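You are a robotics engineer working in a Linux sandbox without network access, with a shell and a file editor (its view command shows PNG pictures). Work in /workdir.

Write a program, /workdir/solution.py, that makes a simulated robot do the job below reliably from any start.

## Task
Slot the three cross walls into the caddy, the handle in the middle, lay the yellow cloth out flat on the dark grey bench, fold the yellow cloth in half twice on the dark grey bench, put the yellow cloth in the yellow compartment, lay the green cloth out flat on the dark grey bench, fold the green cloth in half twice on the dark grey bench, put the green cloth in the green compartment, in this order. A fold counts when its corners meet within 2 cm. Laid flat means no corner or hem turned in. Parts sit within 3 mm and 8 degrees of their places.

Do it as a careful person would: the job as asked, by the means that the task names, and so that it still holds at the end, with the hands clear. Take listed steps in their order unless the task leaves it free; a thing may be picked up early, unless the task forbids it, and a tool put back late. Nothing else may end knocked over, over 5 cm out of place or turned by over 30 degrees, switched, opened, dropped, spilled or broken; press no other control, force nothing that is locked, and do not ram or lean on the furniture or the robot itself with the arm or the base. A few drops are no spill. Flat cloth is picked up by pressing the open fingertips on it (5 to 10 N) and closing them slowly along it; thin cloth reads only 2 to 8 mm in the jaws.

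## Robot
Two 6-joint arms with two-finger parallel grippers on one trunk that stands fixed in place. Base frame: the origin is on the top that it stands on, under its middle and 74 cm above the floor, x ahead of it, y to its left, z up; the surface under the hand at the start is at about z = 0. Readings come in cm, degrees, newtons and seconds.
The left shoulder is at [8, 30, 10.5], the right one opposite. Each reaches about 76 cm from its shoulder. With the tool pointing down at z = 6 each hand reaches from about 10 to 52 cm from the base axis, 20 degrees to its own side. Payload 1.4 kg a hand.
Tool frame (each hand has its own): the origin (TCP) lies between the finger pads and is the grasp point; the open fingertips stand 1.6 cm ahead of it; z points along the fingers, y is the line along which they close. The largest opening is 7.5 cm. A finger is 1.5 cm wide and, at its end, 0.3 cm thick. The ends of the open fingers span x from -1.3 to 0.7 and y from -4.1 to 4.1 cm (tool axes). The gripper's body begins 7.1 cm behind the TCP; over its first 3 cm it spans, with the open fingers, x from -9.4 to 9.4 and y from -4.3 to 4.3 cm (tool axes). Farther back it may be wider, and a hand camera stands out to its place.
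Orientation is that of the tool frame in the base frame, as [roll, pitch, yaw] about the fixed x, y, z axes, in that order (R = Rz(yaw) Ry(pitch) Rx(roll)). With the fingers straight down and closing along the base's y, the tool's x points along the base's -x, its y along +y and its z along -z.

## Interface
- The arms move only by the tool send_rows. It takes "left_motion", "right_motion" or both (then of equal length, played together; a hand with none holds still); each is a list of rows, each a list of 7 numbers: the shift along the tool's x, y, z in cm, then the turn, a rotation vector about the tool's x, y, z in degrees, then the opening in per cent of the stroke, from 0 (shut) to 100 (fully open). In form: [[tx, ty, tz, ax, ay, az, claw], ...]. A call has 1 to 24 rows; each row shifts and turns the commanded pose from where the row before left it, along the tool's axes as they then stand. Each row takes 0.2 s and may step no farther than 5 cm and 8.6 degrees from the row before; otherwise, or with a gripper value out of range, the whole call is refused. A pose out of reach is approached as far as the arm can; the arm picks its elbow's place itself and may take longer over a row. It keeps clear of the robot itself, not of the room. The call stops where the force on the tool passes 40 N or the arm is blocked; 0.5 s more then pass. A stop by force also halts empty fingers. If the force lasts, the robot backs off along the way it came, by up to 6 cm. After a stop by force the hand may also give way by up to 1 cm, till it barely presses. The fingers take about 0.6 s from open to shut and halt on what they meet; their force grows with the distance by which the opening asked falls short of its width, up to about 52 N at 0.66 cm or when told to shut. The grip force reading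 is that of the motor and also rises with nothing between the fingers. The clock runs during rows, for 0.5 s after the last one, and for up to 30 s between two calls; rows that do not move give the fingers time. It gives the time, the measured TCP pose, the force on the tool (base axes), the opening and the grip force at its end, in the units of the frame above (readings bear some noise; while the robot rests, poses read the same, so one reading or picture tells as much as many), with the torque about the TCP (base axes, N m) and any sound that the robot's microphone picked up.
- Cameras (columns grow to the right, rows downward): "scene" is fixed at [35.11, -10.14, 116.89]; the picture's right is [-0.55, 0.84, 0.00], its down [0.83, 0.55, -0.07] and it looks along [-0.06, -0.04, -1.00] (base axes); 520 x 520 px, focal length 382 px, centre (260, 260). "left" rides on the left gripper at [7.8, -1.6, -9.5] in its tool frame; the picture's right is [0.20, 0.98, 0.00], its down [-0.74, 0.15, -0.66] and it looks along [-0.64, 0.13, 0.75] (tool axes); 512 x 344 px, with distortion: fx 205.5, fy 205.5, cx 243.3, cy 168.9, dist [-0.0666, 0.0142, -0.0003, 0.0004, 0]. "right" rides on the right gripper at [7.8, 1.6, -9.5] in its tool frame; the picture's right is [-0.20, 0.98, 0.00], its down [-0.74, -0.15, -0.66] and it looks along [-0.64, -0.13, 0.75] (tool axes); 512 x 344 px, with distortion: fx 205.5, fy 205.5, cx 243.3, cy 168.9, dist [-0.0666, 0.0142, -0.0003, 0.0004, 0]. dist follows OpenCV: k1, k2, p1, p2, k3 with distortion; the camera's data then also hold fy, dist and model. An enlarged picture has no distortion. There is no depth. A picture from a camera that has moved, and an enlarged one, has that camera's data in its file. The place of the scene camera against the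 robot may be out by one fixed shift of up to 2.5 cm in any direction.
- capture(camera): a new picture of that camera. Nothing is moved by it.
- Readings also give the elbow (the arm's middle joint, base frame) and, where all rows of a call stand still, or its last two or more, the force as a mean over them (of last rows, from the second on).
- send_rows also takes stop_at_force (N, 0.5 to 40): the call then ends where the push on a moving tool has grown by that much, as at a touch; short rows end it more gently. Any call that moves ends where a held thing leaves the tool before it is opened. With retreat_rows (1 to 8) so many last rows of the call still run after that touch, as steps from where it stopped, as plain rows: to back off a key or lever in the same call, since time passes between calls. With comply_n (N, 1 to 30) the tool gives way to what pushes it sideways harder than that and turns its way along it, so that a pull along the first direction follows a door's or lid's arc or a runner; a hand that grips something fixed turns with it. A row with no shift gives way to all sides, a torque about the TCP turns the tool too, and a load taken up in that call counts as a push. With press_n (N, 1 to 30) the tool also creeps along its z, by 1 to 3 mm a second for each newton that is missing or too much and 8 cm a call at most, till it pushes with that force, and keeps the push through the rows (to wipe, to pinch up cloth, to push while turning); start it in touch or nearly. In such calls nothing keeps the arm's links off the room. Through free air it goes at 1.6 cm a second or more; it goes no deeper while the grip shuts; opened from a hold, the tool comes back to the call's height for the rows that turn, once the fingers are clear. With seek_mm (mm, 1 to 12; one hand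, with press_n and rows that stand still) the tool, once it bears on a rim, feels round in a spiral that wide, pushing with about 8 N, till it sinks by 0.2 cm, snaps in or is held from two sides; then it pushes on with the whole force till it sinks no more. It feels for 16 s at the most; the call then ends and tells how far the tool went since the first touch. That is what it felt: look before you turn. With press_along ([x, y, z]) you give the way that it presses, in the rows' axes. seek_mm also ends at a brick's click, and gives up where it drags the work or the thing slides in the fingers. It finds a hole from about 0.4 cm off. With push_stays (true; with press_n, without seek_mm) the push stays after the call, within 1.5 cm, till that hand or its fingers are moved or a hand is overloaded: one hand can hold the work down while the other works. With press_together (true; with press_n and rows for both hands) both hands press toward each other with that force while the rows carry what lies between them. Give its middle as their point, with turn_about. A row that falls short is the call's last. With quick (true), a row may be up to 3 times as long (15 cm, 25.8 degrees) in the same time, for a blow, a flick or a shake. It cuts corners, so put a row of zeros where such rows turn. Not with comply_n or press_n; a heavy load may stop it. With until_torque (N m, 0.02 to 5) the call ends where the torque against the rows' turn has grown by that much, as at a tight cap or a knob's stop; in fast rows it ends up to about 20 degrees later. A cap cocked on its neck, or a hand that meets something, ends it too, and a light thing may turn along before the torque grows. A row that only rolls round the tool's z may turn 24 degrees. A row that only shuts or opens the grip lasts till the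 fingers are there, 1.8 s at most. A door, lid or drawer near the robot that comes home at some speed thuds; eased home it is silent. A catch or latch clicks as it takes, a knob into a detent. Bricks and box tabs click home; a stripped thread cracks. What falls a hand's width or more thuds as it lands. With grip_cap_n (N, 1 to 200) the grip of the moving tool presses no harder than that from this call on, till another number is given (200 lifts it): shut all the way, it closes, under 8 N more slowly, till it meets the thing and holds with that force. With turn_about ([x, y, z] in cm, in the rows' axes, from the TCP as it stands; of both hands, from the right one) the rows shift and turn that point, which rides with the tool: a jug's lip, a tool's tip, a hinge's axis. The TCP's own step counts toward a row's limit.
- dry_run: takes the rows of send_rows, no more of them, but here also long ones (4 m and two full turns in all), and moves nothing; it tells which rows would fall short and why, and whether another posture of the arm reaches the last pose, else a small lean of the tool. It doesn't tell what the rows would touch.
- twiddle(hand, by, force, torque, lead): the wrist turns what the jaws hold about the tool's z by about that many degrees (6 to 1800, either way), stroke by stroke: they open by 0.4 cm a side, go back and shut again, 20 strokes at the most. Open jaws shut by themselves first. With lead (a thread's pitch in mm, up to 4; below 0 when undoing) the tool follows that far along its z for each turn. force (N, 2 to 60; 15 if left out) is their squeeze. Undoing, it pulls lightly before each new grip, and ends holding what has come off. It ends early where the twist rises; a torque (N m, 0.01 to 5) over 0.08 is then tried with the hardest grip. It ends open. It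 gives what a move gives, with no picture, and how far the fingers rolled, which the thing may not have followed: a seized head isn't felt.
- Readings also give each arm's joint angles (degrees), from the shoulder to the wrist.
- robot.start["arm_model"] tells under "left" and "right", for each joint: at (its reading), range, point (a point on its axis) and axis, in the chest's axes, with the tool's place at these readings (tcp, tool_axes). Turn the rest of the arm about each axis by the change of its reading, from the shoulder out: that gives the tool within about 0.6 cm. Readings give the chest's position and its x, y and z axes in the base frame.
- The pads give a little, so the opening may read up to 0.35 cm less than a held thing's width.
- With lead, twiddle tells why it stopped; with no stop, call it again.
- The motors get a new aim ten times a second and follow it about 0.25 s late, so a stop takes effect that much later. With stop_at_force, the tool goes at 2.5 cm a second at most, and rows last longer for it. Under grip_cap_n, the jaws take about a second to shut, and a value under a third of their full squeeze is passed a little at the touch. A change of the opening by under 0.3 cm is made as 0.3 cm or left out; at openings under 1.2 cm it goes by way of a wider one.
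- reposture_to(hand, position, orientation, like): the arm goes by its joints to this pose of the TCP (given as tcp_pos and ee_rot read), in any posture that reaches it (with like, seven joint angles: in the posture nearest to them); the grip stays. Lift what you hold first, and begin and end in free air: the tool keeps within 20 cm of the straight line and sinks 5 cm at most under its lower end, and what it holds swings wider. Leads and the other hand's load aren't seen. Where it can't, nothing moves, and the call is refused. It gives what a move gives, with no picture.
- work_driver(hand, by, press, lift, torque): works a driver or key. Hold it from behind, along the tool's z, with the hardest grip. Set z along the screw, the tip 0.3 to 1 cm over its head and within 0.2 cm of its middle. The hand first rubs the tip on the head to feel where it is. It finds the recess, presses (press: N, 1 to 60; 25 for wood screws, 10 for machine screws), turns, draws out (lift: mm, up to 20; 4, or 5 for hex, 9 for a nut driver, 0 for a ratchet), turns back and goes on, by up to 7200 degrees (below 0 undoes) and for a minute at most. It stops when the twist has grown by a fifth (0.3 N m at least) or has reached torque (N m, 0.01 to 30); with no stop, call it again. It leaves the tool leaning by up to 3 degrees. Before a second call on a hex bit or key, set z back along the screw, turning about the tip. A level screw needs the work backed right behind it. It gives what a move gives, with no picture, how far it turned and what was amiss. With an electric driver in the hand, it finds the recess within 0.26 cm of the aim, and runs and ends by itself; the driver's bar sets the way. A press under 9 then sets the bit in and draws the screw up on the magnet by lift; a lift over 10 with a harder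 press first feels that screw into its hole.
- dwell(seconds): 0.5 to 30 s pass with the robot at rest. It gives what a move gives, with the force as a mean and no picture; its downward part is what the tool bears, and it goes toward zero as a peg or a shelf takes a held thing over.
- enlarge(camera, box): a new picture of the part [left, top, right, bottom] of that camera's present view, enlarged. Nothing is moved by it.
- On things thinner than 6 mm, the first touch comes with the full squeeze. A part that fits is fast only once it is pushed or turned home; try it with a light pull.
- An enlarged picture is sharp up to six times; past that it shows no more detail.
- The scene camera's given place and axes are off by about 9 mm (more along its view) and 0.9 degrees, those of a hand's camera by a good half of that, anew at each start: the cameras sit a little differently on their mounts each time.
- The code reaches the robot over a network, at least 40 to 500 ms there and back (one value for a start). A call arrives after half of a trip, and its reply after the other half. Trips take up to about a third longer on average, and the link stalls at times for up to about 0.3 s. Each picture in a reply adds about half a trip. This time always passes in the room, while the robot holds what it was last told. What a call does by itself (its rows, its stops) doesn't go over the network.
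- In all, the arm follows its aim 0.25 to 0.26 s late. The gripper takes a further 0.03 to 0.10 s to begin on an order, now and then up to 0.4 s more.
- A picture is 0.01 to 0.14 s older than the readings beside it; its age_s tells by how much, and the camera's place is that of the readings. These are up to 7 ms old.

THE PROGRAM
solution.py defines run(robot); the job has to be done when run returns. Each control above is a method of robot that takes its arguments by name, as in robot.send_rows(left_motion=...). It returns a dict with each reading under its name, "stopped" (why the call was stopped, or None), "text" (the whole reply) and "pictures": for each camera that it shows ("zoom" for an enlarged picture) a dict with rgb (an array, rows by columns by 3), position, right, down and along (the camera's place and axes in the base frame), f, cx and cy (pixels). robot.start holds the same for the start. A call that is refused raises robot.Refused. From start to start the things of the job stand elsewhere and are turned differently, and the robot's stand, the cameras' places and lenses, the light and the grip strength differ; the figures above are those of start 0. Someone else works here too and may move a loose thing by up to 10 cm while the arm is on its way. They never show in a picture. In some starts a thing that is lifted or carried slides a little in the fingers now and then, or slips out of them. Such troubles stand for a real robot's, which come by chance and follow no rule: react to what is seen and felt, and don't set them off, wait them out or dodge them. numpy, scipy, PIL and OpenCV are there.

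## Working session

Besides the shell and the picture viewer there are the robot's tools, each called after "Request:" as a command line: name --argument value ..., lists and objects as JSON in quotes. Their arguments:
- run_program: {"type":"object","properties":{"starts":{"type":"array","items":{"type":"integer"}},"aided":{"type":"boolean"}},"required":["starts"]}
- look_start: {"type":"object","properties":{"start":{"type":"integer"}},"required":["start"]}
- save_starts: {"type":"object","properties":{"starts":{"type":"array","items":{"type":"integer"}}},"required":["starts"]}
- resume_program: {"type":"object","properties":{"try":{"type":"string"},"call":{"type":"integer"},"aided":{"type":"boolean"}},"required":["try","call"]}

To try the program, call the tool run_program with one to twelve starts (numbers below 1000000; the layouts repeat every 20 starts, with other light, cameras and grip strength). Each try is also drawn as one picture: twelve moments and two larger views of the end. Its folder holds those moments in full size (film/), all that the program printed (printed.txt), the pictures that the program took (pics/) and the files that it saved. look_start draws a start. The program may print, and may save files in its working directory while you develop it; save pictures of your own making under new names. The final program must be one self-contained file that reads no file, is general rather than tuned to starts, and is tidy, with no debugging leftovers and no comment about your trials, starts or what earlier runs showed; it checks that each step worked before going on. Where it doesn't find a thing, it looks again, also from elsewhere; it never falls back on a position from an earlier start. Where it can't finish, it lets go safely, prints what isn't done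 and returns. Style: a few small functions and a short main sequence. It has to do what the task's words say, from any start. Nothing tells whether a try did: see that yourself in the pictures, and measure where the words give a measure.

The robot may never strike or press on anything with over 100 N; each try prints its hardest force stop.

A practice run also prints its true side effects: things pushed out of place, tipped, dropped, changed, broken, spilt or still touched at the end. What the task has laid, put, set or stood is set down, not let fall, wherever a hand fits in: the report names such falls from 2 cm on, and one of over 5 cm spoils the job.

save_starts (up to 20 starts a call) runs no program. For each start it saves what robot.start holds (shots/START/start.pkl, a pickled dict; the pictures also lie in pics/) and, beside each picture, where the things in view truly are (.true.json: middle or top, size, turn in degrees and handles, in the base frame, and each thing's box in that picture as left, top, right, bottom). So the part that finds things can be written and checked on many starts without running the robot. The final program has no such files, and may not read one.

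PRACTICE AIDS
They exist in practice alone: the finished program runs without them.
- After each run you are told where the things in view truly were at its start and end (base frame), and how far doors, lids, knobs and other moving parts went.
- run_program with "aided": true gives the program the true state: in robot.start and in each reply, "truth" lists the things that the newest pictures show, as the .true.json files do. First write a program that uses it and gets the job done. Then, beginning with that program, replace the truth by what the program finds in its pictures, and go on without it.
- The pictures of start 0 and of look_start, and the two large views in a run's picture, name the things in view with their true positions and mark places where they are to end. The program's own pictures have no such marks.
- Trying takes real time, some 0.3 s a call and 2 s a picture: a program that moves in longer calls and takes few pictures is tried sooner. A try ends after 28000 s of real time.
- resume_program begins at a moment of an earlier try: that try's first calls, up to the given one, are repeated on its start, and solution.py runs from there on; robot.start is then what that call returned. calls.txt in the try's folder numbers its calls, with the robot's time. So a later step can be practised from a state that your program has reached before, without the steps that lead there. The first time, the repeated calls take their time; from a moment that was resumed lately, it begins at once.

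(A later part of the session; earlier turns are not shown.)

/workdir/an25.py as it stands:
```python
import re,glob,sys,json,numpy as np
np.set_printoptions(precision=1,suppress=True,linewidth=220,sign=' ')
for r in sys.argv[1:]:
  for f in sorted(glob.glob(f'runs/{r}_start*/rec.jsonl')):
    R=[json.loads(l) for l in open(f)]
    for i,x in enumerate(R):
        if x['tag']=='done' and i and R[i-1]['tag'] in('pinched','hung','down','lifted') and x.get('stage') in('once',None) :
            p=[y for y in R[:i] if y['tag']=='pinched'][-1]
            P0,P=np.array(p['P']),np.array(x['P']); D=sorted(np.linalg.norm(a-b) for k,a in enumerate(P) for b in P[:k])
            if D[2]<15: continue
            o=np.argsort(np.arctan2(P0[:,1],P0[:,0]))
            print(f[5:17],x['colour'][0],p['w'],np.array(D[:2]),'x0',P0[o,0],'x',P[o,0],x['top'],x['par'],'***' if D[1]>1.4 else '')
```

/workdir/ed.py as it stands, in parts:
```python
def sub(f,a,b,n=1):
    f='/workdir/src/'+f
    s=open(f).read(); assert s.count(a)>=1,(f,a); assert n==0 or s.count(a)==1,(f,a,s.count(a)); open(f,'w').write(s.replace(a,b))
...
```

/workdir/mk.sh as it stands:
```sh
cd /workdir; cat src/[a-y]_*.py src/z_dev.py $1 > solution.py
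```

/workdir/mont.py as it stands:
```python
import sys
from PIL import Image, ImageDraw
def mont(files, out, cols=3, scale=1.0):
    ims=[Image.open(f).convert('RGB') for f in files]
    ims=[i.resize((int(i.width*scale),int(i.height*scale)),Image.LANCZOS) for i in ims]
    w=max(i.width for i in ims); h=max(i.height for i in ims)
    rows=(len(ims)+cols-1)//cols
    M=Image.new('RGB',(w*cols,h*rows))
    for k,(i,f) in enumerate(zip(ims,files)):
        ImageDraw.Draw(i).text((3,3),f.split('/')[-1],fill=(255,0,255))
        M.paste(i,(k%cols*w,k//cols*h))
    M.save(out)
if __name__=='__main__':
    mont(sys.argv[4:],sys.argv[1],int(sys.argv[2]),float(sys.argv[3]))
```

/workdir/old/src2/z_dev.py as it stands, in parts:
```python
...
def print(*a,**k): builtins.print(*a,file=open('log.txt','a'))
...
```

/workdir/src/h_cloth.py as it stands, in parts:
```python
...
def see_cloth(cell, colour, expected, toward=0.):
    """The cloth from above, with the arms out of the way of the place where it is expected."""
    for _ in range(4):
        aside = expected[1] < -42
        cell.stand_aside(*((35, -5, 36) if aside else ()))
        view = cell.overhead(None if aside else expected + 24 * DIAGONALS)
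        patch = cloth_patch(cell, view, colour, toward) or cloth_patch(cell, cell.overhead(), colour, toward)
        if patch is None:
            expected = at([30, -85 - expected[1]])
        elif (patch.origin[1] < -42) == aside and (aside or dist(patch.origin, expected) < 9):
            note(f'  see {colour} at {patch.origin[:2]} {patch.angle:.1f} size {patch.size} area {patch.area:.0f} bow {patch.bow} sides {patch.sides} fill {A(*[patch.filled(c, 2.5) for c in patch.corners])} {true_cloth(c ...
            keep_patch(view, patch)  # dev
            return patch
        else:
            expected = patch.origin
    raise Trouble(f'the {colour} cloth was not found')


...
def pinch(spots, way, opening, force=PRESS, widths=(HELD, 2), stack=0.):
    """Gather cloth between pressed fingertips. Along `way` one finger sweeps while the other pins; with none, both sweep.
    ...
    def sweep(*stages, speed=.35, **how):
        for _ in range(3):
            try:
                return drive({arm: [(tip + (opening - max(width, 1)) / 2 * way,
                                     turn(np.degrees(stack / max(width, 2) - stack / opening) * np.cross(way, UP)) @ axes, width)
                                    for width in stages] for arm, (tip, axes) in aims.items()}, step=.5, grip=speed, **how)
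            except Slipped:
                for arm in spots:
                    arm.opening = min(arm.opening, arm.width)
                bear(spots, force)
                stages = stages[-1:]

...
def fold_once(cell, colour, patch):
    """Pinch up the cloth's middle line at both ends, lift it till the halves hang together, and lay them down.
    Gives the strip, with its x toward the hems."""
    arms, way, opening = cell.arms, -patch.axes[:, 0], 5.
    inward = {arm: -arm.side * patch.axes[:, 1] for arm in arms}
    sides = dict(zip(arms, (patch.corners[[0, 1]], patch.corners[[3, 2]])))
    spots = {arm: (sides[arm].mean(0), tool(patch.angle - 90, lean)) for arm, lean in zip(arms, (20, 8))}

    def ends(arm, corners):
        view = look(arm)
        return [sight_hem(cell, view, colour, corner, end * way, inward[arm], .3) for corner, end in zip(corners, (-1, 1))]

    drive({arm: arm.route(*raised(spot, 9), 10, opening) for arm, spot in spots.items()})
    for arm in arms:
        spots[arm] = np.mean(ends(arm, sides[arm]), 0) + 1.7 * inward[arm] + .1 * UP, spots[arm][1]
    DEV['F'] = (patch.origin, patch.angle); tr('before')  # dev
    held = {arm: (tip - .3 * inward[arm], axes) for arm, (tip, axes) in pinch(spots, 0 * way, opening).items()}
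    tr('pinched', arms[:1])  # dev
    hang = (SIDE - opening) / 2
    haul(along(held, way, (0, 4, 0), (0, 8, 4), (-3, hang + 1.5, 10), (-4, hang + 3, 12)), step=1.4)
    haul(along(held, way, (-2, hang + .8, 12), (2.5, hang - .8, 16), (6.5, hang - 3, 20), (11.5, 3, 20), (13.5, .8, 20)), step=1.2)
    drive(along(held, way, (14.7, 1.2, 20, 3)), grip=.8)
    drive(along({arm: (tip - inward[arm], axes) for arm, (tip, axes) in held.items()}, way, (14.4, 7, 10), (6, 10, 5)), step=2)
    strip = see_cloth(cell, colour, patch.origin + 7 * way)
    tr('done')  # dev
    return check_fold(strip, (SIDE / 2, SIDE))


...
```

```bash
cd /workdir; cat runs/082_start166/log.txt; ls runs/082_start166/; python3 mont.py v/m.jpg 4 .75 runs/082_start166/k0*r.jpg
```

```text
   s0       w [0.2  0.13] d [21.6 21.7 28.1 28.2 35.2 35.9] P [ 11.4 -14.9   0.1] [11.9 13.3  0.1] [-9.6 14.2  0.1] [-10.3 -13.9   0.3]
   s1       w [0.2  0.13] d [14.7 15.3 28.1 28.2 31.8 32. ] P [  8.2 -14.8   0.1] [ 8.7 13.4  0.1] [-6.  14.   0.1] [ -7.1 -14.1   0.4]
   s2       w [0.2  0.13] d [ 1.5  6.3 27.6 27.6 28.  28.3] P [  5.3 -14.9   1.1] [ 4.7 13.1  0.6] [ 3.4 12.6  0.1] [ -0.5 -14.5   3.6]
   s3       w [0.2  0.13] d [ 1.1  5.3 27.2 27.7 28.  28.4] P [  5.4 -14.8   2.4] [ 5.7 13.2  2.5] [ 5.5 12.4  1.8] [  0.7 -14.7   4.8]
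   s4       w [0.2  0.13] d [ 0.9  4.7 27.5 27.6 28.1 28.2] P [  3.7 -14.3   0.2] [ 4.4 13.7  1.3] [ 4.1 13.2  0.7] [ -0.5 -14.    2.3]
   s5       w [0.2  0.13] d [ 1.2  8.4 27.3 27.4 28.1 28.3] P [  2.6 -15.    0.1] [ 3.2 13.1  0.2] [ 2.2 12.4  0.1] [ -5.7 -13.8   0.6]
   s6       w [0.2  0.13] d [ 1.2  7.5 26.9 27.5 27.9 28.2] P [  1.2 -15.2   0.1] [ 2.3 13.   0.2] [ 1.3 12.3  0.1] [ -6.2 -13.5   0.1]
   s7       w [0.2  0.13] d [ 1.1  5.3 27.4 28.1 28.2 29. ] P [  0.4 -14.8   0.1] [ 1.2 13.3  0.2] [ 0.5 12.6  0.1] [ -4.9 -15.    0.1]
   s8       w [0.2  0.13] d [ 1.   4.7 27.2 28.  28.2 29. ] P [ -0.7 -14.9   0.1] [ 0.  13.3  0.2] [ 0.1 12.3  0.1] [ -5.4 -15.2   0.1]
   op       w [3.04 2.99] d [ 0.9  4.1 27.3 28.  28.2 28.9] P [ -1.4 -15.    0.1] [ 0.1 13.2  0.2] [ 0.1 12.3  0.1] [ -5.5 -15.2   0.1]
   up       w [3.04 2.99] d [ 0.9  4.1 27.3 28.  28.2 28.9] P [ -1.4 -15.    0.1] [ 0.1 13.2  0.2] [ 0.1 12.3  0.1] [ -5.5 -15.2   0.1]
  see yellow at [ 24.78 -26.96] -4.1 size [15.33 28.69] area 382 bow [ 0.07 -0.33] sides [27.56 13.58 26.62 14.88] fill [0.29 0.3  0.32 0.28] TRUE open 0.54 top 1.9 d [ 0.9  4.1 27.3 28.  28.2 28.9] corners [ 31.7 -41.2   0.1] [ 32.2 -13.    0.2] [ 32.2 -13.9   0.1] [ 27.6 -41.6   0.1]
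   done     w [3.04 2.99] d [ 0.9  4.1 27.3 28.  28.2 28.9] P [ -1.4 -15.    0.1] [ 0.1 13.2  0.2] [ 0.1 12.3  0.1] [ -5.5 -15.2   0.1]
calls.txt
film
film.png
k001_4s0r.jpg
k002_6s1r.jpg
k003_8s2r.jpg
k004_10s3r.jpg
k005_12s4r.jpg
k006_14s5r.jpg
k007_16s6r.jpg
k008_18s7r.jpg
k009_20s8r.jpg
k010_22opr.jpg
k011_24upr.jpg
k012_26c.jpg
log.txt
pics
printed.txt
rec.jsonl
solution.py
```

View /workdir/v/m.jpg

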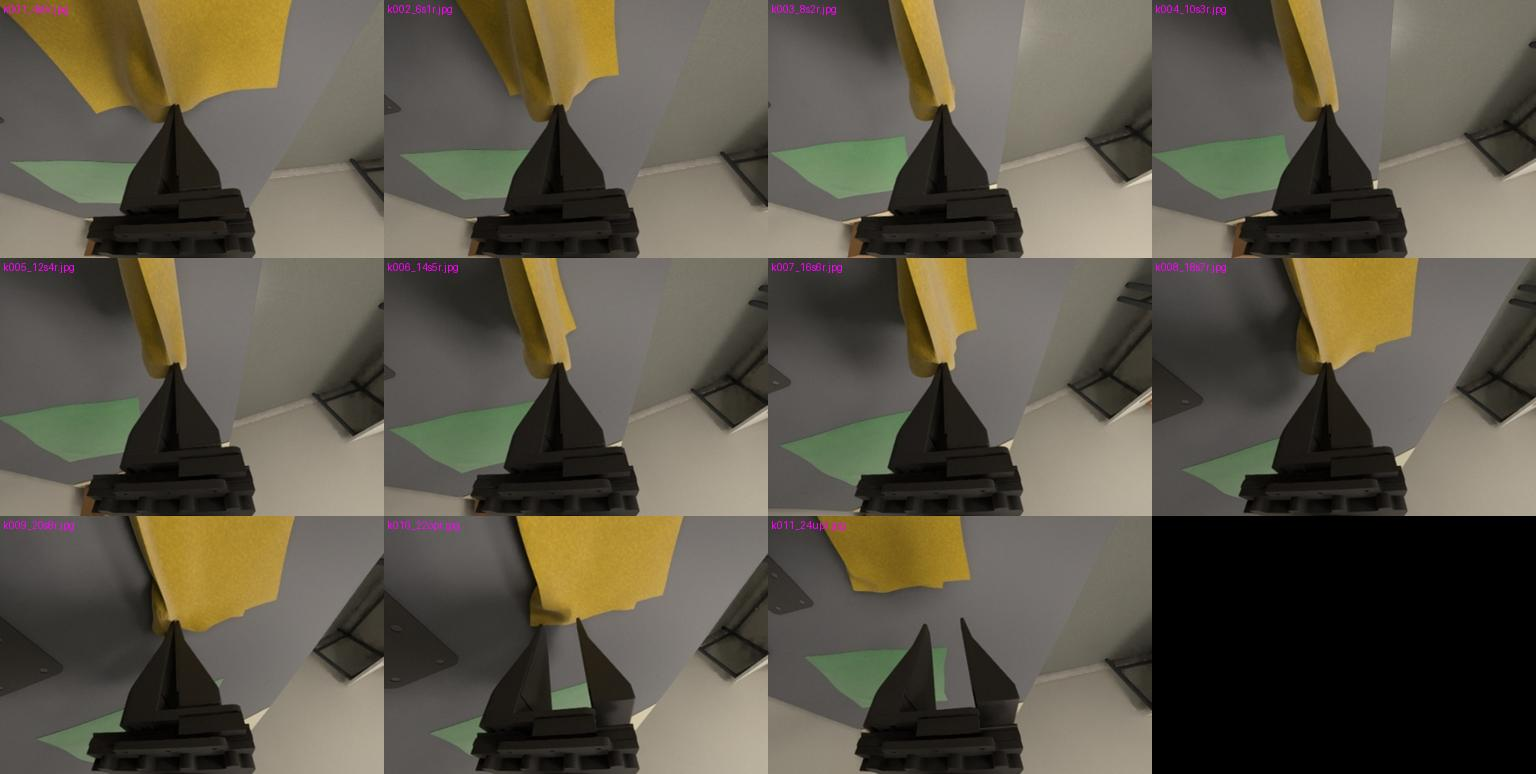

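```bash
cd /workdir; python3 - <<'E'
import cv2,numpy as np,glob
fs=sorted(glob.glob('runs/082_start166/k0*r.jpg'))
ims=[cv2.resize(cv2.imread(fs[i])[20:220,130:350],None,fx=2.3,fy=2.3,interpolation=cv2.INTER_CUBIC) for i in (0,1,3,7,9,10)]
cv2.imwrite('v/m.jpg',np.vstack([np.hstack(ims[:3]),np.hstack(ims[3:])]))
E
python3 an25.py 081 | head -40; grep -B3 -A12 'yellow_once' runs/081_start166/log.txt | cut -c1-220 | head -40
```

```text
081_start164 y [0.18, 0.18] [ 0.3  1. ] x0 [-11.   12.8  12.6 -11.7] x [-1.4 -0.7 -0.3 -0.6] 1.3 {} 
081_start164 g [0.21, 0.18] [ 0.3  1.1] x0 [-10.7  13.   12.3 -11.7] x [-1.5 -0.5 -0.4 -0.7] 1.5 {} 
081_start165 y [0.18, 0.21] [ 0.2  0.9] x0 [-11.2  12.7  12.3 -11.9] x [-1.8 -0.9 -0.9 -1.1] 1.4 {} 
081_start165 g [0.21, 0.18] [ 0.4  0.9] x0 [-11.5  12.2  12.3 -11.8] x [-2.3 -1.6 -0.5 -0.9] 1.4 {} 
081_start166 y [0.2, 0.14] [ 0.6  5.6] x0 [-12.2  12.3  12.8 -11.3] x [-6.1 -1.1 -0.1 -0.1] 1.6 {} ***
081_start166 g [0.18, 0.22] [ 0.2  1. ] x0 [-10.6  13.2  13.2 -11.1] x [-1.1 -0.4  0.2  0. ] 1.3 {} 
081_start167 y [0.19, 0.19] [ 0.4  0.9] x0 [-11.2  12.6  12.4 -11.6] x [-2.1 -1.4  0.  -0.4] 1.5 {} 
081_start167 g [0.22, 0.19] [ 0.4  0.9] x0 [-11.2  12.5  12.2 -11.9] x [-2.  -1.2 -0.5 -0.8] 1.4 {} 
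081_start168 y [0.18, 0.22] [ 0.5  0.9] x0 [-11.3  12.6  13.3 -11.1] x [-1.8 -1.2  0.3 -0.1] 1.6 {} 
081_start168 g [0.22, 0.22] [ 0.9  1.1] x0 [-11.4  12.5  12.5 -11.9] x [-1.5 -1.5 -1.2 -1.9] 1.3 {} 
081_start169 y [0.19, 0.22] [ 0.5  0.9] x0 [-11.4  12.4  12.1 -11.9] x [-2.  -1.3 -0.8 -1.3] 1.6 {} 
081_start169 g [0.19, 0.22] [ 0.6  0.9] x0 [-11.1  12.7  11.9 -12.1] x [-1.5 -0.9 -0.7 -1.3] 1.6 {} 
081_start170 y [0.2, 0.18] [ 0.3  0.9] x0 [-11.3  12.4  12.3 -11.9] x [-2.2 -1.4 -0.7 -0.9] 1.3 {} 
081_start170 g [0.2, 0.2] [ 0.4  1. ] x0 [-11.9  11.9  12.4 -11.6] x [-2.8 -1.9 -0.1 -0.5] 1.5 {} 
081_start171 y [0.18, 0.22] [ 0.4  1. ] x0 [-11.7  12.2  12.  -12.2] x [-2.4 -1.4 -1.  -1. ] 1.2 {} 
081_start172 y [0.2, 0.24] [ 0.5  0.8] x0 [-11.2  12.4  12.1 -12. ] x [-1.6 -1.3 -0.9 -1.4] 1.5 {} 
081_start172 g [0.2, 0.2] [ 1.2  2. ] x0 [ -9.8  13.6  12.3 -11.6] x [-0.9 -0.6 -1.5 -3.1] 3.4 {} ***
081_start173 y [0.21, 0.21] [ 0.4  1. ] x0 [-10.5  13.1  12.  -12.1] x [-1.3 -0.4 -0.7 -1. ] 1.4 {} 
081_start173 g [0.21, 0.21] [ 1.4  1.6] x0 [-11.4  12.1  11.3 -11.5] x [-2.  -1.6 -0.8 -1.9] 1.9 {} ***
081_start174 y [0.2, 0.2] [ 0.3  0.8] x0 [-11.5  12.1  12.2 -12. ] x [-1.6 -1.  -0.8 -1.1] 1.4 {} 
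081_start174 g [0.2, 0.2] [ 0.2  0.8] x0 [-10.9  12.6  11.9 -12.1] x [-1.4 -0.7 -0.8 -1. ] 1.2 {} 
081_start175 y [0.16, 0.21] [ 0.1  1. ] x0 [-12.2  11.6  12.  -12.2] x [-3.  -2.  -0.6 -0.6] 1.3 {} 
081_start175 g [0.18, 0.19] [ 0.5  1. ] x0 [-11.3  12.5  12.1 -12. ] x [-2.  -1.  -0.4 -0.6] 1.4 {} 
 slide [ 35.57 -65.92   0.  ] -> [ 32.5  -25.87   0.  ] by 10 cost -8 path [ 36.   -54.    30.77 -14.07]
  see yellow at [ 32.55 -26.19] 2.1 size [29.32 28.88] area 781 bow [-0.47  0.33] sides [27.78 27.97 27.79 27.77] fill [0.28 0.3  0.28 0.27] TRUE open 1.0 top 0.3 d [28.1 28.2 28.2 28.3 39.6 40.3] corners [ 47.9 -40.1   
PAR once {}
## yellow_once call 126 t=238.0
   hem [ 0.4  -0.71] hidden False held True
   hem [-0.53 -0.59] hidden False held True
   hem [-0.4  -0.27] hidden False held True
   hem [-0.61 -0.32] hidden False held True
   before   w [5.02 4.99] d [28.1 28.2 28.2 28.3 39.6 40.3] P [ 14.8 -14.5   0.1] [14.5 13.7  0.1] [-13.9  13.8   0.1] [-13.4 -14.3   0.3]
  touch l t=249.4 c=133 real=347 tip=[ 32.21 -15.4    0.74] d=[-0.02 -0.12  0.64] dR=[-0.7  0.1  0.1] F=[ 0.3 -0.1  6.5] w=5.02
  touch r t=249.4 c=133 real=347 tip=[ 32.98 -38.75   0.21] d=[-0.12 -0.08  0.11] dR=[-0.   0.2  0.2] F=[0.3 0.3 1.9] w=4.99
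  level 0.27 push 8.0 l t=250.9 c=134 real=350 tip=[ 32.17 -15.35   0.5 ] d=[-0.06 -0.08  0.4 ] dR=[-0.5  0.3 -0. ] F=[ 2.  -1.1 12.5] w=5.0
  level 0.33 push 8.0 r t=250.9 c=134 real=350 tip=[ 32.99 -38.8    0.01] d=[-0.11 -0.13 -0.09] dR=[-0.1  0.2  0.4] F=[1.5 0.7 9.3] w=4.97
  level -0.04 push 8.0 l t=251.8 c=135 real=352 tip=[ 32.32 -15.18   0.44] d=[0.09 0.09 0.37] dR=[-0.6 -0.7  0.2] F=[-3.3  5.7  9.6] w=5.02
  level -0.08 push 8.0 r t=251.8 c=135 real=352 tip=[ 33.03 -38.64  -0.01] d=[-0.07  0.03 -0.08] dR=[ 0.1 -0.3  0.5] F=[-3.3 -0.4  8. ] w=4.97
  level -0.04 push 8.0 l t=252.7 c=136 real=354 tip=[ 32.32 -15.18   0.44] d=[0.09 0.09 0.37] dR=[-0.6 -0.7  0.2] F=[-3.3  5.7  9.6] w=5.02
```

View /workdir/v/m.jpg

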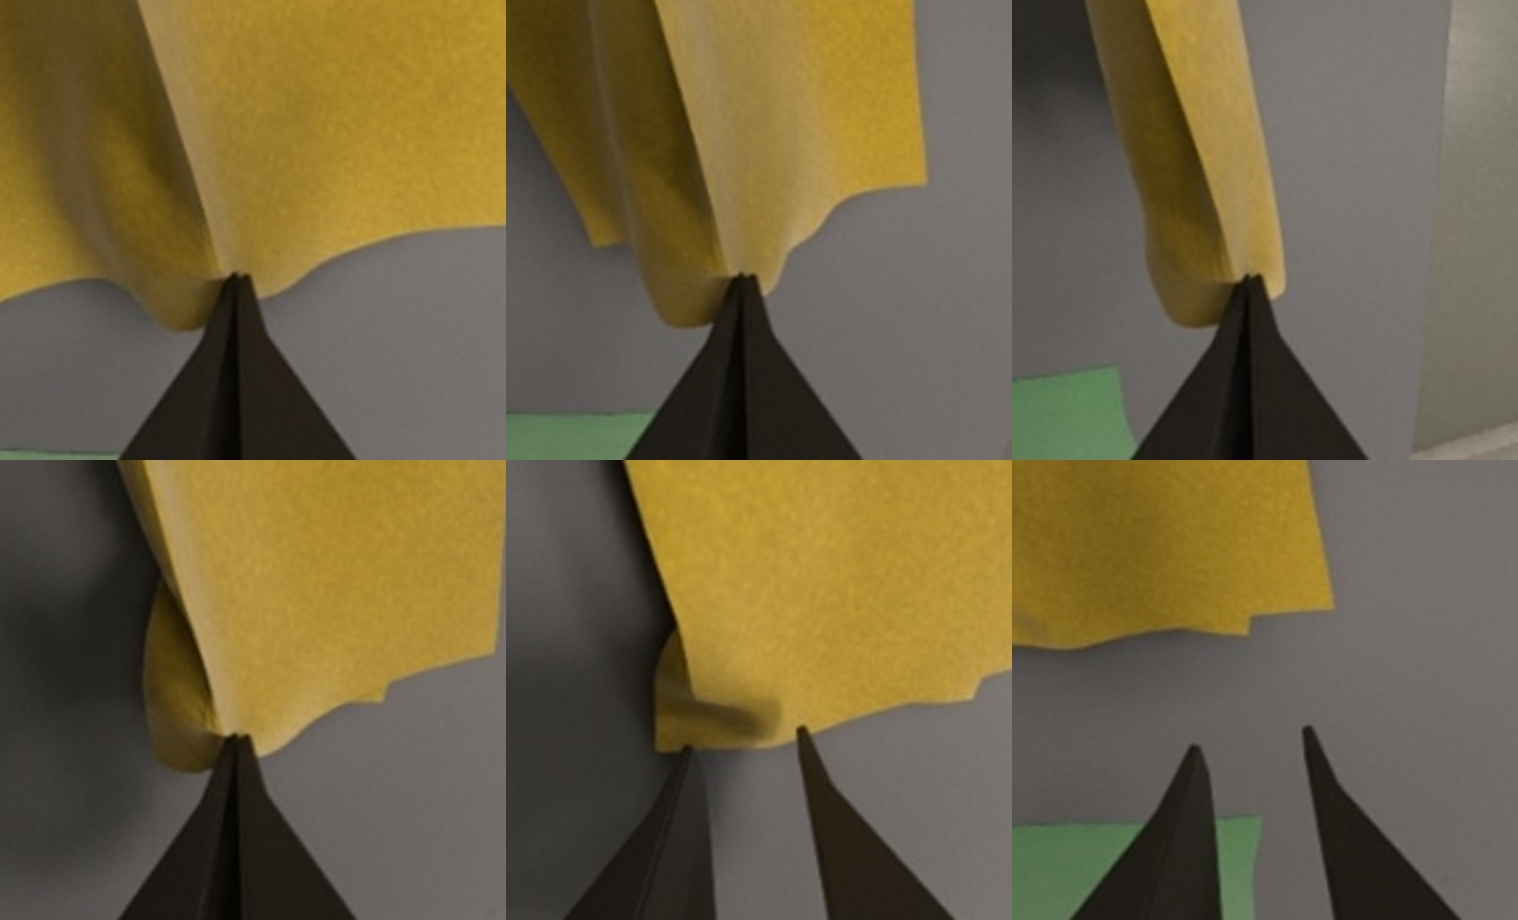

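```bash
cd /workdir; cat an25.py; for r in 07{0,1,2,3,4,5,6,7,8,9} 080 081 06{0,1,2,3,4,5,6,7,8,9}; do python3 an25.py $r 2>/dev/null; done > v/f1.txt; wc -l v/f1.txt; python3 - <<'E'
import re
R=[]
for l in open('/workdir/v/f1.txt'):
    m=re.match(r'(\S+) (\w) \[([\d.]+), ([\d.]+)\] \[\s*([\d.]+)\s+([\d.]+)',l)
    if m: R.append((min(float(m[3]),float(m[4])),max(float(m[3]),float(m[4])),float(m[6]),l.strip()[:150]))
R.sort()
for r in R:
    if r[0]<=.17 or r[1]>=.25 or r[2]>1.5: print(r[3])
print(len(R))
E
```

```text
import re,glob,sys,json,numpy as np
np.set_printoptions(precision=1,suppress=True,linewidth=220,sign=' ')
for r in sys.argv[1:]:
  for f in sorted(glob.glob(f'runs/{r}_start*/rec.jsonl')):
    R=[json.loads(l) for l in open(f)]
    for i,x in enumerate(R):
        if x['tag']=='done' and i and R[i-1]['tag'] in('pinched','hung','down','lifted') and x.get('stage') in('once',None) :
            p=[y for y in R[:i] if y['tag']=='pinched'][-1]
            P0,P=np.array(p['P']),np.array(x['P']); D=sorted(np.linalg.norm(a-b) for k,a in enumerate(P) for b in P[:k])
            if D[2]<15: continue
            o=np.argsort(np.arctan2(P0[:,1],P0[:,0]))
            print(f[5:17],x['colour'][0],p['w'],np.array(D[:2]),'x0',P0[o,0],'x',P[o,0],x['top'],x['par'],'***' if D[1]>1.4 else '')
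173 v/f1.txt
070_start68/ g [0.18, 0.13] [ 2.7  5.1] x0 [-11.7  12.4  12.3 -12. ] x [-5.7 -0.7 -2.2 -4.7] 2.2 {'lead': 0} ***
070_start73/ y [0.19, 0.13] [ 0.7  3.1] x0 [ -9.4  12.6  12.5 -11.6] x [-2.4  0.8 -0.9 -1.4] 2.0 {'lead': 0} ***
080_start153 y [0.22, 0.13] [ 0.6  2.3] x0 [-12.5  11.6  12.3 -12.3] x [ 6.1  6.6  3.1  5.4] 2.4 {} ***
062_start46/ y [0.17, 0.14] [ 0.3  2.5] x0 [-12.   12.5  12.1 -11.9] x [-3.1 -0.6 -0.6 -0.9] 1.6 {'lead': 0} ***
081_start166 y [0.2, 0.14] [ 0.6  5.6] x0 [-12.2  12.3  12.8 -11.3] x [-6.1 -1.1 -0.1 -0.1] 1.6 {} ***
070_start62/ g [0.23, 0.14] [ 0.5  1.7] x0 [ -9.3  11.8  12.4 -11.7] x [-2.2 -0.5 -0.8 -0.8] 1.7 {'lead': 0} ***
080_start149 y [0.15, 0.19] [ 0.5  0.7] x0 [-12.3  11.9  11.3 -12.6] x [ 6.4  6.9  5.8  6.3] 1.8 {}
074_start118 y [0.16, 0.16] [ 0.5  0.9] x0 [-11.3  12.5  12.2 -12. ] x [-1.7 -1.  -0.8 -1.3] 1.4 {'lean': 18, 'bias': 0}
062_start44/ g [0.16, 0.18] [ 0.4  1.9] x0 [-11.3  13.2  12.2 -11.9] x [-2.4 -0.5 -0.9 -1. ] 2.0 {'lead': 0} ***
061_start35/ g [0.16, 0.18] [ 0.9  3.8] x0 [-10.2  13.6  12.8 -11.4] x [-0.8 -0.1  0.1 -3.7] 1.7 {'opening': 4.6, 'spread': 0.45, 'inset': 1.7} ***
072_start86/ y [0.18, 0.16] [  1.7  10.1] x0 [ -7.3  12.9  12.8 -11.6] x [-10.7  -0.8  -0.4  -0.7] 1.9 {'opening': 5.2, 'bias': -0.15} ***
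061_start22/ g [0.16, 0.19] [ 0.4  1. ] x0 [-11.7  12.1  12.3 -11.9] x [-2.3 -1.4 -0.8 -1.2] 1.4 {'opening': 4.6, 'spread': 0.45, 'inset': 1.7}
075_start120 y [0.16, 0.19] [ 0.3  1. ] x0 [-11.2  12.7  12.2 -12.1] x [-1.8 -0.8 -0.8 -1.1] 1.3 {'lean': 5, 'bias': 0}
072_start82/ y [0.16, 0.19] [ 0.3  1.1] x0 [-11.2  12.6  12.4 -11.7] x [-2.  -1.  -0.4 -0.7] 1.4 {'opening': 5.2, 'bias': -0.15}
081_start175 y [0.16, 0.21] [ 0.1  1. ] x0 [-12.2  11.6  12.  -12.2] x [-3.  -2.  -0.6 -0.6] 1.3 {}
070_start62/ y [0.23, 0.16] [ 1.3  3.5] x0 [-10.8   9.6  12.2 -11.8] x [-4.3 -3.4 -0.7 -0.8] 2.1 {'lead': 0} ***
072_start84/ g [0.17, 0.17] [ 0.6  0.9] x0 [-10.6  12.7  12.1 -12.2] x [-1.9 -1.2 -0.9 -1.5] 1.6 {'opening': 5.2, 'bias': -0.15}
074_start112 y [0.17, 0.17] [ 0.8  0.9] x0 [-10.3  13.5  12.8 -11.4] x [-0.4  0.  -0.1 -0.9] 1.6 {'lean': 18, 'bias': 0}
074_start115 y [0.17, 0.17] [ 0.5  1.1] x0 [-11.3  12.6  12.8 -11.4] x [-1.9 -0.8  0.3 -0.1] 1.5 {'lean': 18, 'bias': 0}
062_start46/ g [0.17, 0.19] [ 0.3  0.7] x0 [-11.4  12.7  12.5 -11.8] x [-1.8 -1.4 -0.9 -1.1] 1.3 {'lead': 0}
062_start33/ y [0.17, 0.19] [ 0.4  1.1] x0 [-11.8  11.9  11.9 -12.5] x [-2.5 -1.6 -1.2 -1.6] 1.6 {'lead': 0}
070_start63/ y [0.17, 0.19] [ 1.  2.] x0 [ -8.9  15.1  13.3 -10.8] x [ 1.   1.2 -1.6 -3.4] 3.2 {'lead': 0} ***
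061_start34/ g [0.17, 0.19] [ 0.9  3.6] x0 [-11.3  12.3  12.3 -11.8] x [-1.7 -1.  -0.7 -4.2] 1.7 {'opening': 4.6, 'spread': 0.15, 'inset': 1.7} ***
074_start113 g [0.17, 0.2] [ 0.4  0.5] x0 [-12.4  11.3  11.9 -11.9] x [-2.1 -2.1 -1.6 -1.7] 1.8 {'lean': 5, 'bias': 0}
080_start146 g [0.17, 0.2] [ 0.4  0.6] x0 [-11.9  12.2  11.2 -12.7] x [ 7.4  7.8  5.5  6.2] 1.8 {}
062_start41/ y [0.17, 0.2] [ 0.2  0.7] x0 [-11.1  13.   12.2 -11.9] x [-1.1 -0.4 -0.7 -0.9] 1.3 {'lead': 0}
062_start40/ g [0.17, 0.2] [ 0.2  0.9] x0 [-11.   12.6  12.1 -12. ] x [-1.8 -1.  -0.8 -1. ] 1.2 {'lead': 0}
074_start113 y [0.17, 0.2] [ 0.3  0.9] x0 [-12.   11.7  11.4 -12.8] x [-2.5 -1.7 -1.6 -1.9] 1.3 {'lean': 5, 'bias': 0}
074_start116 y [0.2, 0.17] [ 0.3  0.9] x0 [-11.4  12.4  12.3 -12.1] x [-1.8 -1.2 -0.8 -1.1] 1.4 {'lean': 18, 'bias': 0}
062_start41/ g [0.17, 0.2] [ 0.4  1. ] x0 [-11.   12.8  12.  -12.1] x [-1.4 -0.5 -0.9 -1.3] 1.4 {'lead': 0}
072_start84/ y [0.17, 0.2] [ 0.2  1.1] x0 [-11.3  12.6  12.4 -11.7] x [-2.1 -1.  -0.4 -0.6] 1.4 {'opening': 5.2, 'bias': 0.1}
079_start141 g [0.17, 0.2] [ 0.5  1.1] x0 [-11.4  12.2  12.  -12.2] x [-2.5 -1.5 -0.6 -1. ] 1.5 {'shift': 2.6, 'open': 3, 'z': 1.2}
070_start66/ g [0.17, 0.2] [ 0.3  4.9] x0 [-10.7  11.3  12.5 -11.8] x [-7.  -2.3 -0.3 -0.5] 2.3 {'lead': 0} ***
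062_start45/ y [0.21, 0.17] [ 1.2  1.6] x0 [-10.6  10.   12.3 -11.7] x [-3.1 -3.5 -0.6 -0.8] 1.9 {'lead': 0} ***
061_start25/ g [0.17, 0.22] [ 3.9  4.3] x0 [-10.4  13.4  12.9 -11.3] x [-4.2 -0.   0.3 -3.5] 1.3 {'opening': 5.5, 'spread': 0.15, 'inset': 1.7} ***
070_start64/ g [0.23, 0.17] [ 0.4  1.8] x0 [-11.5  12.8  12.8 -11.5] x [-2.5 -0.7 -0.1 -0.4] 2.1 {'lead': 0} ***
070_start64/ y [0.23, 0.17] [  1.4  11. ] x0 [-10.9   9.8  12.6 -11.6] x [-8.6 -3.6 -0.3 -0.7] 2.7 {'lead': 0} ***
062_start40/ y [0.17, 0.24] [ 0.1  0.8] x0 [-11.2  12.9  12.1 -12. ] x [-1.2 -0.5 -0.5 -0.6] 1.3 {'lead': 0}
070_start66/ y [0.17, 0.38] [ 0.8  1. ] x0 [-11.3  11.4  12.5 -11.6] x [-2.  -2.1 -0.4 -0.5] 2.3 {'lead': 0}
061_start23/ y [0.17, 0.42] [ 0.6  4.7] x0 [ -8.4   9.5  12.5 -11.9] x [-6.  -4.8 -0.6 -0.8] 3.0 {'opening': 5.5, 'spread': 0.15, 'inset': 1.7} ***
062_start47/ g [0.18, 0.18] [ 0.5  1.7] x0 [-11.3  13.1  12.2 -11.8] x [-2.1 -0.4 -0.6 -0.8] 2.3 {'lead': 0} ***
070_start60/ g [0.18, 0.18] [ 0.5  1.9] x0 [-12.8  11.4  11.8 -12.3] x [-3.4 -1.5 -1.3 -1.6] 1.9 {'lead': 0} ***
070_start63/ g [0.18, 0.18] [ 1.7  1.9] x0 [-9.9 14.5 11.8 -9. ] x [-0.8  1.1 -2.1 -0.4] 2.0 {'lead': 0} ***
070_start65/ y [0.18, 0.18] [ 0.6  3.5] x0 [-11.2  13.   12.4 -11.8] x [-4.5 -1.  -0.5 -0.6] 2.6 {'lead': 0} ***
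074_start103 y [0.18, 0.18] [ 1.2  3.6] x0 [-11.7  12.3  12.5 -11.7] x [-3.6 -1.5  0.1 -0.9] 1.7 {'lean': 18, 'bias': 0} ***
061_start26/ g [0.18, 0.19] [ 1.   3.7] x0 [-11.3  12.6  12.3 -11.7] x [-1.9 -1.1 -0.6 -4.3] 1.8 {'opening': 4.6, 'spread': 0.45, 'inset': 1.7} ***
070_start72/ g [0.22, 0.18] [ 0.1  2.1] x0 [-10.8  13.   13.4 -10.3] x [-0.2 -0.1 -2.5 -4.6] 3.1 {'lead': 0} ***
070_start65/ g [0.22, 0.18] [ 1.1  2.3] x0 [ -8.1  12.   13.2 -11.1] x [ 0.  -1.5  0.2 -0.1] 1.9 {'lead': 0} ***
061_start21/ g [0.18, 0.22] [ 2.2  3.7] x0 [-11.4  12.3  12.6 -11.6] x [-1.5 -1.1 -0.8 -4.5] 1.8 {'opening': 5.5, 'spread': 0.45, 'inset': 1.7} ***
061_start20/ g [0.18, 0.22] [ 0.8  3.9] x0 [-10.2  13.6  12.2 -12.2] x [-0.4  0.2 -1.  -4.9] 1.9 {'opening': 5.5, 'spread': 0.45, 'inset': 1.7} ***
072_start90/ y [0.18, 0.26] [ 0.5  0.9] x0 [-11.3  12.5  12.4 -11.7] x [-1.9 -1.1 -0.6 -1.1] 1.5 {'opening': 5.2, 'bias': -0.15}
070_start61/ y [0.18, 0.3] [ 0.8  1.2] x0 [ -9.5  11.2  12.4 -11.8] x [-1.7 -2.4 -0.3 -0.4] 2.4 {'lead': 0}
070_start60/ y [0.18, 0.31] [ 0.4  1. ] x0 [-10.7  10.8  12.8 -11.2] x [-0.6  0.3 -0.2 -0.6] 1.6 {'lead': 0}
061_start34/ y [0.19, 0.19] [ 1.1  3.8] x0 [-11.4  12.5  12.5 -11.6] x [-1.9 -1.  -0.5 -4.3] 1.7 {'opening': 5.5, 'spread': 0.45, 'inset': 1.7} ***
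070_start67/ y [0.19, 0.2] [ 1.5  3.2] x0 [ -9.6  11.8  12.4 -11.7] x [-1.  -3.9 -0.6 -0.7] 3.1 {'lead': 0} ***
070_start67/ g [0.22, 0.19] [ 1.6  4. ] x0 [-10.8  12.8  13.7 -10.4] x [ 2.2 -0.9  0.8  0.6] 1.7 {'lead': 0} ***
072_start81/ y [0.29, 0.19] [ 0.6  0.8] x0 [-10.3  13.5  12.8 -11.3] x [-0.6  0.   0.2 -0.3] 1.6 {'opening': 5.2, 'bias': -0.15}
070_start69/ g [0.19, 0.32] [ 1.1  1.6] x0 [ -9.2  10.9  12.3 -11.8] x [-2.  -3.  -0.5 -0.8] 2.6 {'lead': 0} ***
081_start172 g [0.2, 0.2] [ 1.2  2. ] x0 [ -9.8  13.6  12.3 -11.6] x [-0.9 -0.6 -1.5 -3.1] 3.4 {} ***
061_start25/ y [0.22, 0.2] [ 1.1  3.8] x0 [-10.5  13.3  13.  -11.4] x [-1.2 -0.2  0.2 -3.6] 1.8 {'opening': 5.5, 'spread': 0.45, 'inset': 1.7} ***
081_start173 g [0.21, 0.21] [ 1.4  1.6] x0 [-11.4  12.1  11.3 -11.5] x [-2.  -1.6 -0.8 -1.9] 1.9 {} ***
061_start35/ y [0.21, 0.23] [ 1.   3.7] x0 [-10.3  13.7  12.9 -11.4] x [-0.6  0.3  0.4 -3.3] 1.8 {'opening': 5.5, 'spread': 0.45, 'inset': 1.7} ***
070_start68/ y [0.22, 0.22] [ 2.3  5.4] x0 [-10.8   9.8  12.5 -11.8] x [-3.1 -3.3 -1.8 -7.1] 2.0 {'lead': 0} ***
061_start26/ y [0.22, 0.24] [ 1.1  3.7] x0 [-11.2  12.5  11.8 -12.2] x [-2.2 -1.2 -1.  -4.7] 1.9 {'opening': 4.6, 'spread': 0.15, 'inset': 1.7} ***
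173
```

```bash
cd /workdir; PYTHONPATH=. python3 - <<'E'
from ed import *
sub('h_cloth.py',"""    held = {arm: (tip - .3 * inward[arm], axes) for arm, (tip, axes) in pinch(spots, 0 * way, opening).items()}
""","""    held = pinch(spots, 0 * way, opening, widths=(.155, .6))
    held = {arm: (tip - .3 * inward[arm], axes) for arm, (tip, axes) in held.items()}
""")
sub('i_main.py',"for _ in range(3):","for _ in range(4):")
E
bash mk.sh e43.py; SP=28.4 python3 mockc.py 500 0 5 2>&1 | tail -5; cat src/f_cell.py src/c_view.py
```

```text
## green_twice call 405 t=709.6
## green_in call 503 t=892.2
== move rest [ -5.12 -40.46   0.75] [ -0.     0.   -45.61] -> [ 26.81 -22.21   0.75] [  -0.      0.   -106.16]
## end call 595 t=1087.8



class Cell:
    """The robot and what it knows of the things on the bench."""

    def __init__(self, robot):
        self.robot = robot
        self.arms = self.left, self.right = Arm(robot, 'left'), Arm(robot, 'right')
        self.scene = self.given = View(robot.start['pictures']['scene'])
        self.caddy = self.watched = None  # watched: the caddy as the left camera sees it
        self.rest = self.home = None  # home: the rest where it was first found
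        self.waiting, self.slotted = list(PLACES), []  # the walls in the rest and in the caddy

    def overhead(self, points=None):
        """A new picture from the scene camera, enlarged round the points."""
        view = capture(self.robot, 'scene') if points is None else enlarge(self.robot, 'scene', self.scene, points)
        return view.carried(self.given.pose, self.scene.pose)

    def stand_aside(self, right=-85., left=-5., radius=25.):
        """Draw the hands in toward these bearings from their bases: together, or else one after the other."""
        poses = {arm: arm.reaching(at(arm.base + radius * heading(angle), 14), (5, 0, 0))
                 for arm, angle in zip(self.arms, (left, right)) if angle is not None}
        try:
            drive({arm: arm.route(*pose, 13) for arm, pose in poses.items()})
        except Stopped:
            for arm, pose in poses.items():
                arm.move(*arm.route(*pose, 13))

    def slot(self, index, flip=0):
        """The wall for a slot (-1, 0 or 1) at its place."""
        wall = END_WALL if index else HANDLE_WALL
        return wall.placed(self.caddy.point(index * PITCH, 0, .5), self.caddy.axes @ turn((90 + flip) * UP))

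    def screens(self):
        """What may hide a thing from a camera."""
        return [hand_of(arm) for arm in self.arms] + [self.slot(index) for index in self.slotted]

    def locate(self, view, body, others=(), shift=1., turn_by=2.5):
        """The thing on the bench where this picture shows it."""
        found, share = fit(view, body, on_bench(body, shift, turn_by, .25, .4), [*self.screens(), *others])
        note(f'   locate share {share:.2f} moved {found.origin - body.origin} {turn_of(found.axes @ body.axes.T)}')  # dev
        keep(view, [found], self.screens() + list(others))  # dev
        if share < SEEN:
            raise Lost('a part is not where it was')
        return found

    def search(self, what, spot):
        """What `spot` finds in a scene picture, with the arms out of the way here or there."""
        for right, left in ((-65, -5), (-100, 30), (10, -5)):
            self.stand_aside(right, left)
            found = spot(self.overhead())
            if found is not None:
                return found
        raise Trouble(f'{what} was not found')

    def find_caddy(self):
        rough = self.search('the caddy', spot_caddy)
        self.caddy = upright(self.locate(self.overhead(rough.corners()), rough, turn_by=4))

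    def find_rest(self):
        around = bearing(self.rest.axes[:, 0]) if self.rest else 0.
        self.rest = self.search('the wall rest', lambda view: spot_rest(view, self.caddy, self.waiting, around))
        self.home = self.home or self.rest

    def persist(self, step, *what):
        """Do a step; if it fails, lift the hands, look anew where things are and try again."""
        for _ in range(2):
            try:
                return step(self, *what)
            except (Trouble, self.robot.Refused):
                note('RETRY', step.__name__, repr(sys.exc_info()[1]))  # dev
                self.lift_hands()
                self.find_caddy()
                self.find_rest()
        return step(self, *what)

    def let_go(self):
        """Set down what the hands still hold, open them and lift them."""
        for arm in self.arms:
            arm.anchor()
            if arm.opening == 0 and arm.width > HELD:
                with contextlib.suppress(Trouble, self.robot.Refused):
                    arm.move((at(arm.aim[0], 1.5),), step=1, stop_at_force=10)
            with contextlib.suppress(Trouble, self.robot.Refused):
                arm.move((None, None, max(arm.opening, 3)), grip=1)
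        self.lift_hands()

    def lift_hands(self):
        for arm in self.arms:
            arm.anchor()
            with contextlib.suppress(Trouble, self.robot.Refused):
                arm.move((at(arm.aim[0], max(arm.aim[0][2], 12)),), step=1.5)


def survey(cell):
    """Measure, on the caddy, how far the arms and the cameras are off."""
    for attempt in range(3):
        rough = (attempt == 0 and spot_caddy(cell.scene)) or cell.search('the caddy', spot_caddy)
        rough, _ = fit(cell.overhead() if attempt else cell.scene, rough, on_bench(rough, 1.5, 3, 2, .6))
        seen, share = fit(cell.overhead(rough.corners()), rough, on_bench(rough, .4, 1, 1.5, .6))
        sightings = []
        for toward, lean in ((115, 15), (80, 40), (40, 10)):
            drive({arm: arm.route(*viewpoint(arm, seen.edges(6)[0], lambda way: -abs(wrap(bearing(way) + arm.side * toward)) / 60,
                                             [lean]), 13) for arm in cell.arms})
            sightings += [Sighting(arm, capture(cell.robot, arm.name), upright(seen)) for arm in cell.arms]
        cell.caddy, misfits = solve_errors(cell.arms, sightings, upright(seen))
        note(f'survey share {share:.2f} {A(*[s.share for s in sightings])} misfits {A(*misfits)} caddy {cell.caddy.origin} {turn_of(cell.caddy.axes)[2]:.2f}')  # dev
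        for arm in cell.arms:
            arm.aim = arm.pose
            note(f'   {arm.name} {arm.error}')  # dev
        if share > SEEN and sorted(misfits)[-2] < 4:
            cell.scene = cell.scene.carried(seen.pose, cell.caddy.pose)
            return
    raise Trouble('the cameras do not agree on the caddy')


# ---------------------------------------------------------------- cameras


class View(Placed):
    """A picture and its camera."""

    def __init__(self, picture):
        self.rgb = np.ascontiguousarray(picture['rgb'], np.uint8)
        self.origin = np.array(picture['position'], float)
        self.axes = Rotation.from_matrix(np.column_stack([picture[k] for k in ('right', 'down', 'along')])).as_matrix()
        self.focal = np.array([picture['f'], picture.get('fy', picture['f'])], float)
        self.centre = np.array([picture['cx'], picture['cy']], float) - .5
        self.lens = np.array(picture.get('dist', np.zeros(5)), float)
        self.size = np.array(self.rgb.shape[1::-1])

    def bend(self, q):
        """Lens distortion of normalised picture points."""
        k1, k2, p1, p2, k3 = self.lens
        x, y = q[..., 0], q[..., 1]
        r = np.minimum(x * x + y * y, 4)
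        return np.stack([x * k + 2 * p1 * x * y + p2 * (r + 2 * x * x), y * k + p1 * (r + 2 * y * y) + 2 * p2 * x * y], -1)

    def pixels(self, points):
        local = (np.asarray(points) - self.origin) @ self.axes
        return self.centre + self.focal * self.bend(local[..., :2] / np.maximum(local[..., 2:], 1e-3))

    def rays(self, pixels):
        goal = q = (np.asarray(pixels) - self.centre) / self.focal
        for _ in range(12):
            q = q + goal - self.bend(q)
        return np.concatenate([q, np.ones_like(q[..., :1])], -1) @ self.axes.T

    def ground(self, pixels, z=0.):
        rays = self.rays(pixels)
        return self.origin + rays * (z - self.origin[2]) / rays[..., 2:]

    def holds(self, pixels, border=1):
        return ((pixels >= border) & (pixels <= self.size - 1 - border)).all(-1)

    def sample(self, points, image=None):
        """The colours (or the values of `image`) seen at a two-dimensional array of points."""
        pixels = np.clip(self.pixels(points), -9, 9999).astype(np.float32)
        return cv2.remap(self.rgb if image is None else image, pixels[..., 0], pixels[..., 1], cv2.INTER_LINEAR)


def true_eye(arm):
    """The hand's camera as it truly sits on the tool."""
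    return arm.eye.carried(ORIGIN, (arm.error[9:12], turn(arm.error[12:])))


def reading_of(arm, view):
    """What the arm read when its camera took this picture."""
    return carried(ORIGIN, arm.eye.pose, view.pose)


def mounted(arm, view):
    """A hand camera's picture, with the camera where it truly was."""
    return view.placed(*true_eye(arm).carried(ORIGIN, arm.true(reading_of(arm, view))).pose)


def capture(robot, camera):
    return View(robot.capture(camera=camera)['pictures'][camera])


def enlarge(robot, camera, view, points):
    """A new picture of the part of `view` that holds the points."""
    pixels = view.pixels(points).reshape(-1, 2)
    half = np.clip((np.ptp(pixels, axis=0) / view.size).max() / 2, 1 / 12, 1 / 2) * view.size
    middle = np.clip((pixels.min(0) + pixels.max(0)) / 2, half, view.size - half)
    box = [int(round(v)) for v in (*(middle - half), *(middle + half))]
    return View(robot.enlarge(camera=camera, box=box)['pictures']['zoom'])


def look(arm, points=None):
    """A new picture from the hand, enlarged round the points."""
    if points is None:
        return mounted(arm, capture(arm.robot, arm.name))
    eye = true_eye(arm).carried(ORIGIN, arm.pose)
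    return enlarge(arm.robot, arm.name, eye, points).carried(arm.eye.carried(ORIGIN, arm.reading).pose, eye.pose)


def viewpoint(arm, points, merit, leans=(10, 25, 40), clear=0.):
    """A pose on the arm's own side from which its camera shows the points, along a line of sight of high `merit`."""
    middle, found = points.mean(0), []
    for radius, angle, height in itertools.product(range(20, 51, 5), range(-110, 111, 10), (11, 18)):
        tip = at(arm.base + radius * heading(angle), height)
        if tip[1] * arm.side < 11 or dist(tip, (0, 0)) < 22 or min(dist(tip, p) for p in points) < clear:
            continue
        for lean, skew in itertools.product(leans, (-50, -25, 0, 25, 50)):
            pose = tip, tool(bearing(middle - tip) + skew, lean)
            view = arm.eye.carried(ORIGIN, pose)
            pixels, way = view.pixels(points), middle - view.origin
            shown = view.holds(pixels, 10) & (pixels[:, 1] < np.clip(abs(pixels[:, 0] - view.centre[0]) + 90, 125, 230))
            if dist(view.origin, arm.base) > 13:
                found.append((shown.mean() + merit(unit(way)) - np.linalg.norm(way) / 100, len(found), pose))
    return next(pose for _, _, pose in sorted(found, reverse=True) if arm.margin(*pose) > 6)
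```

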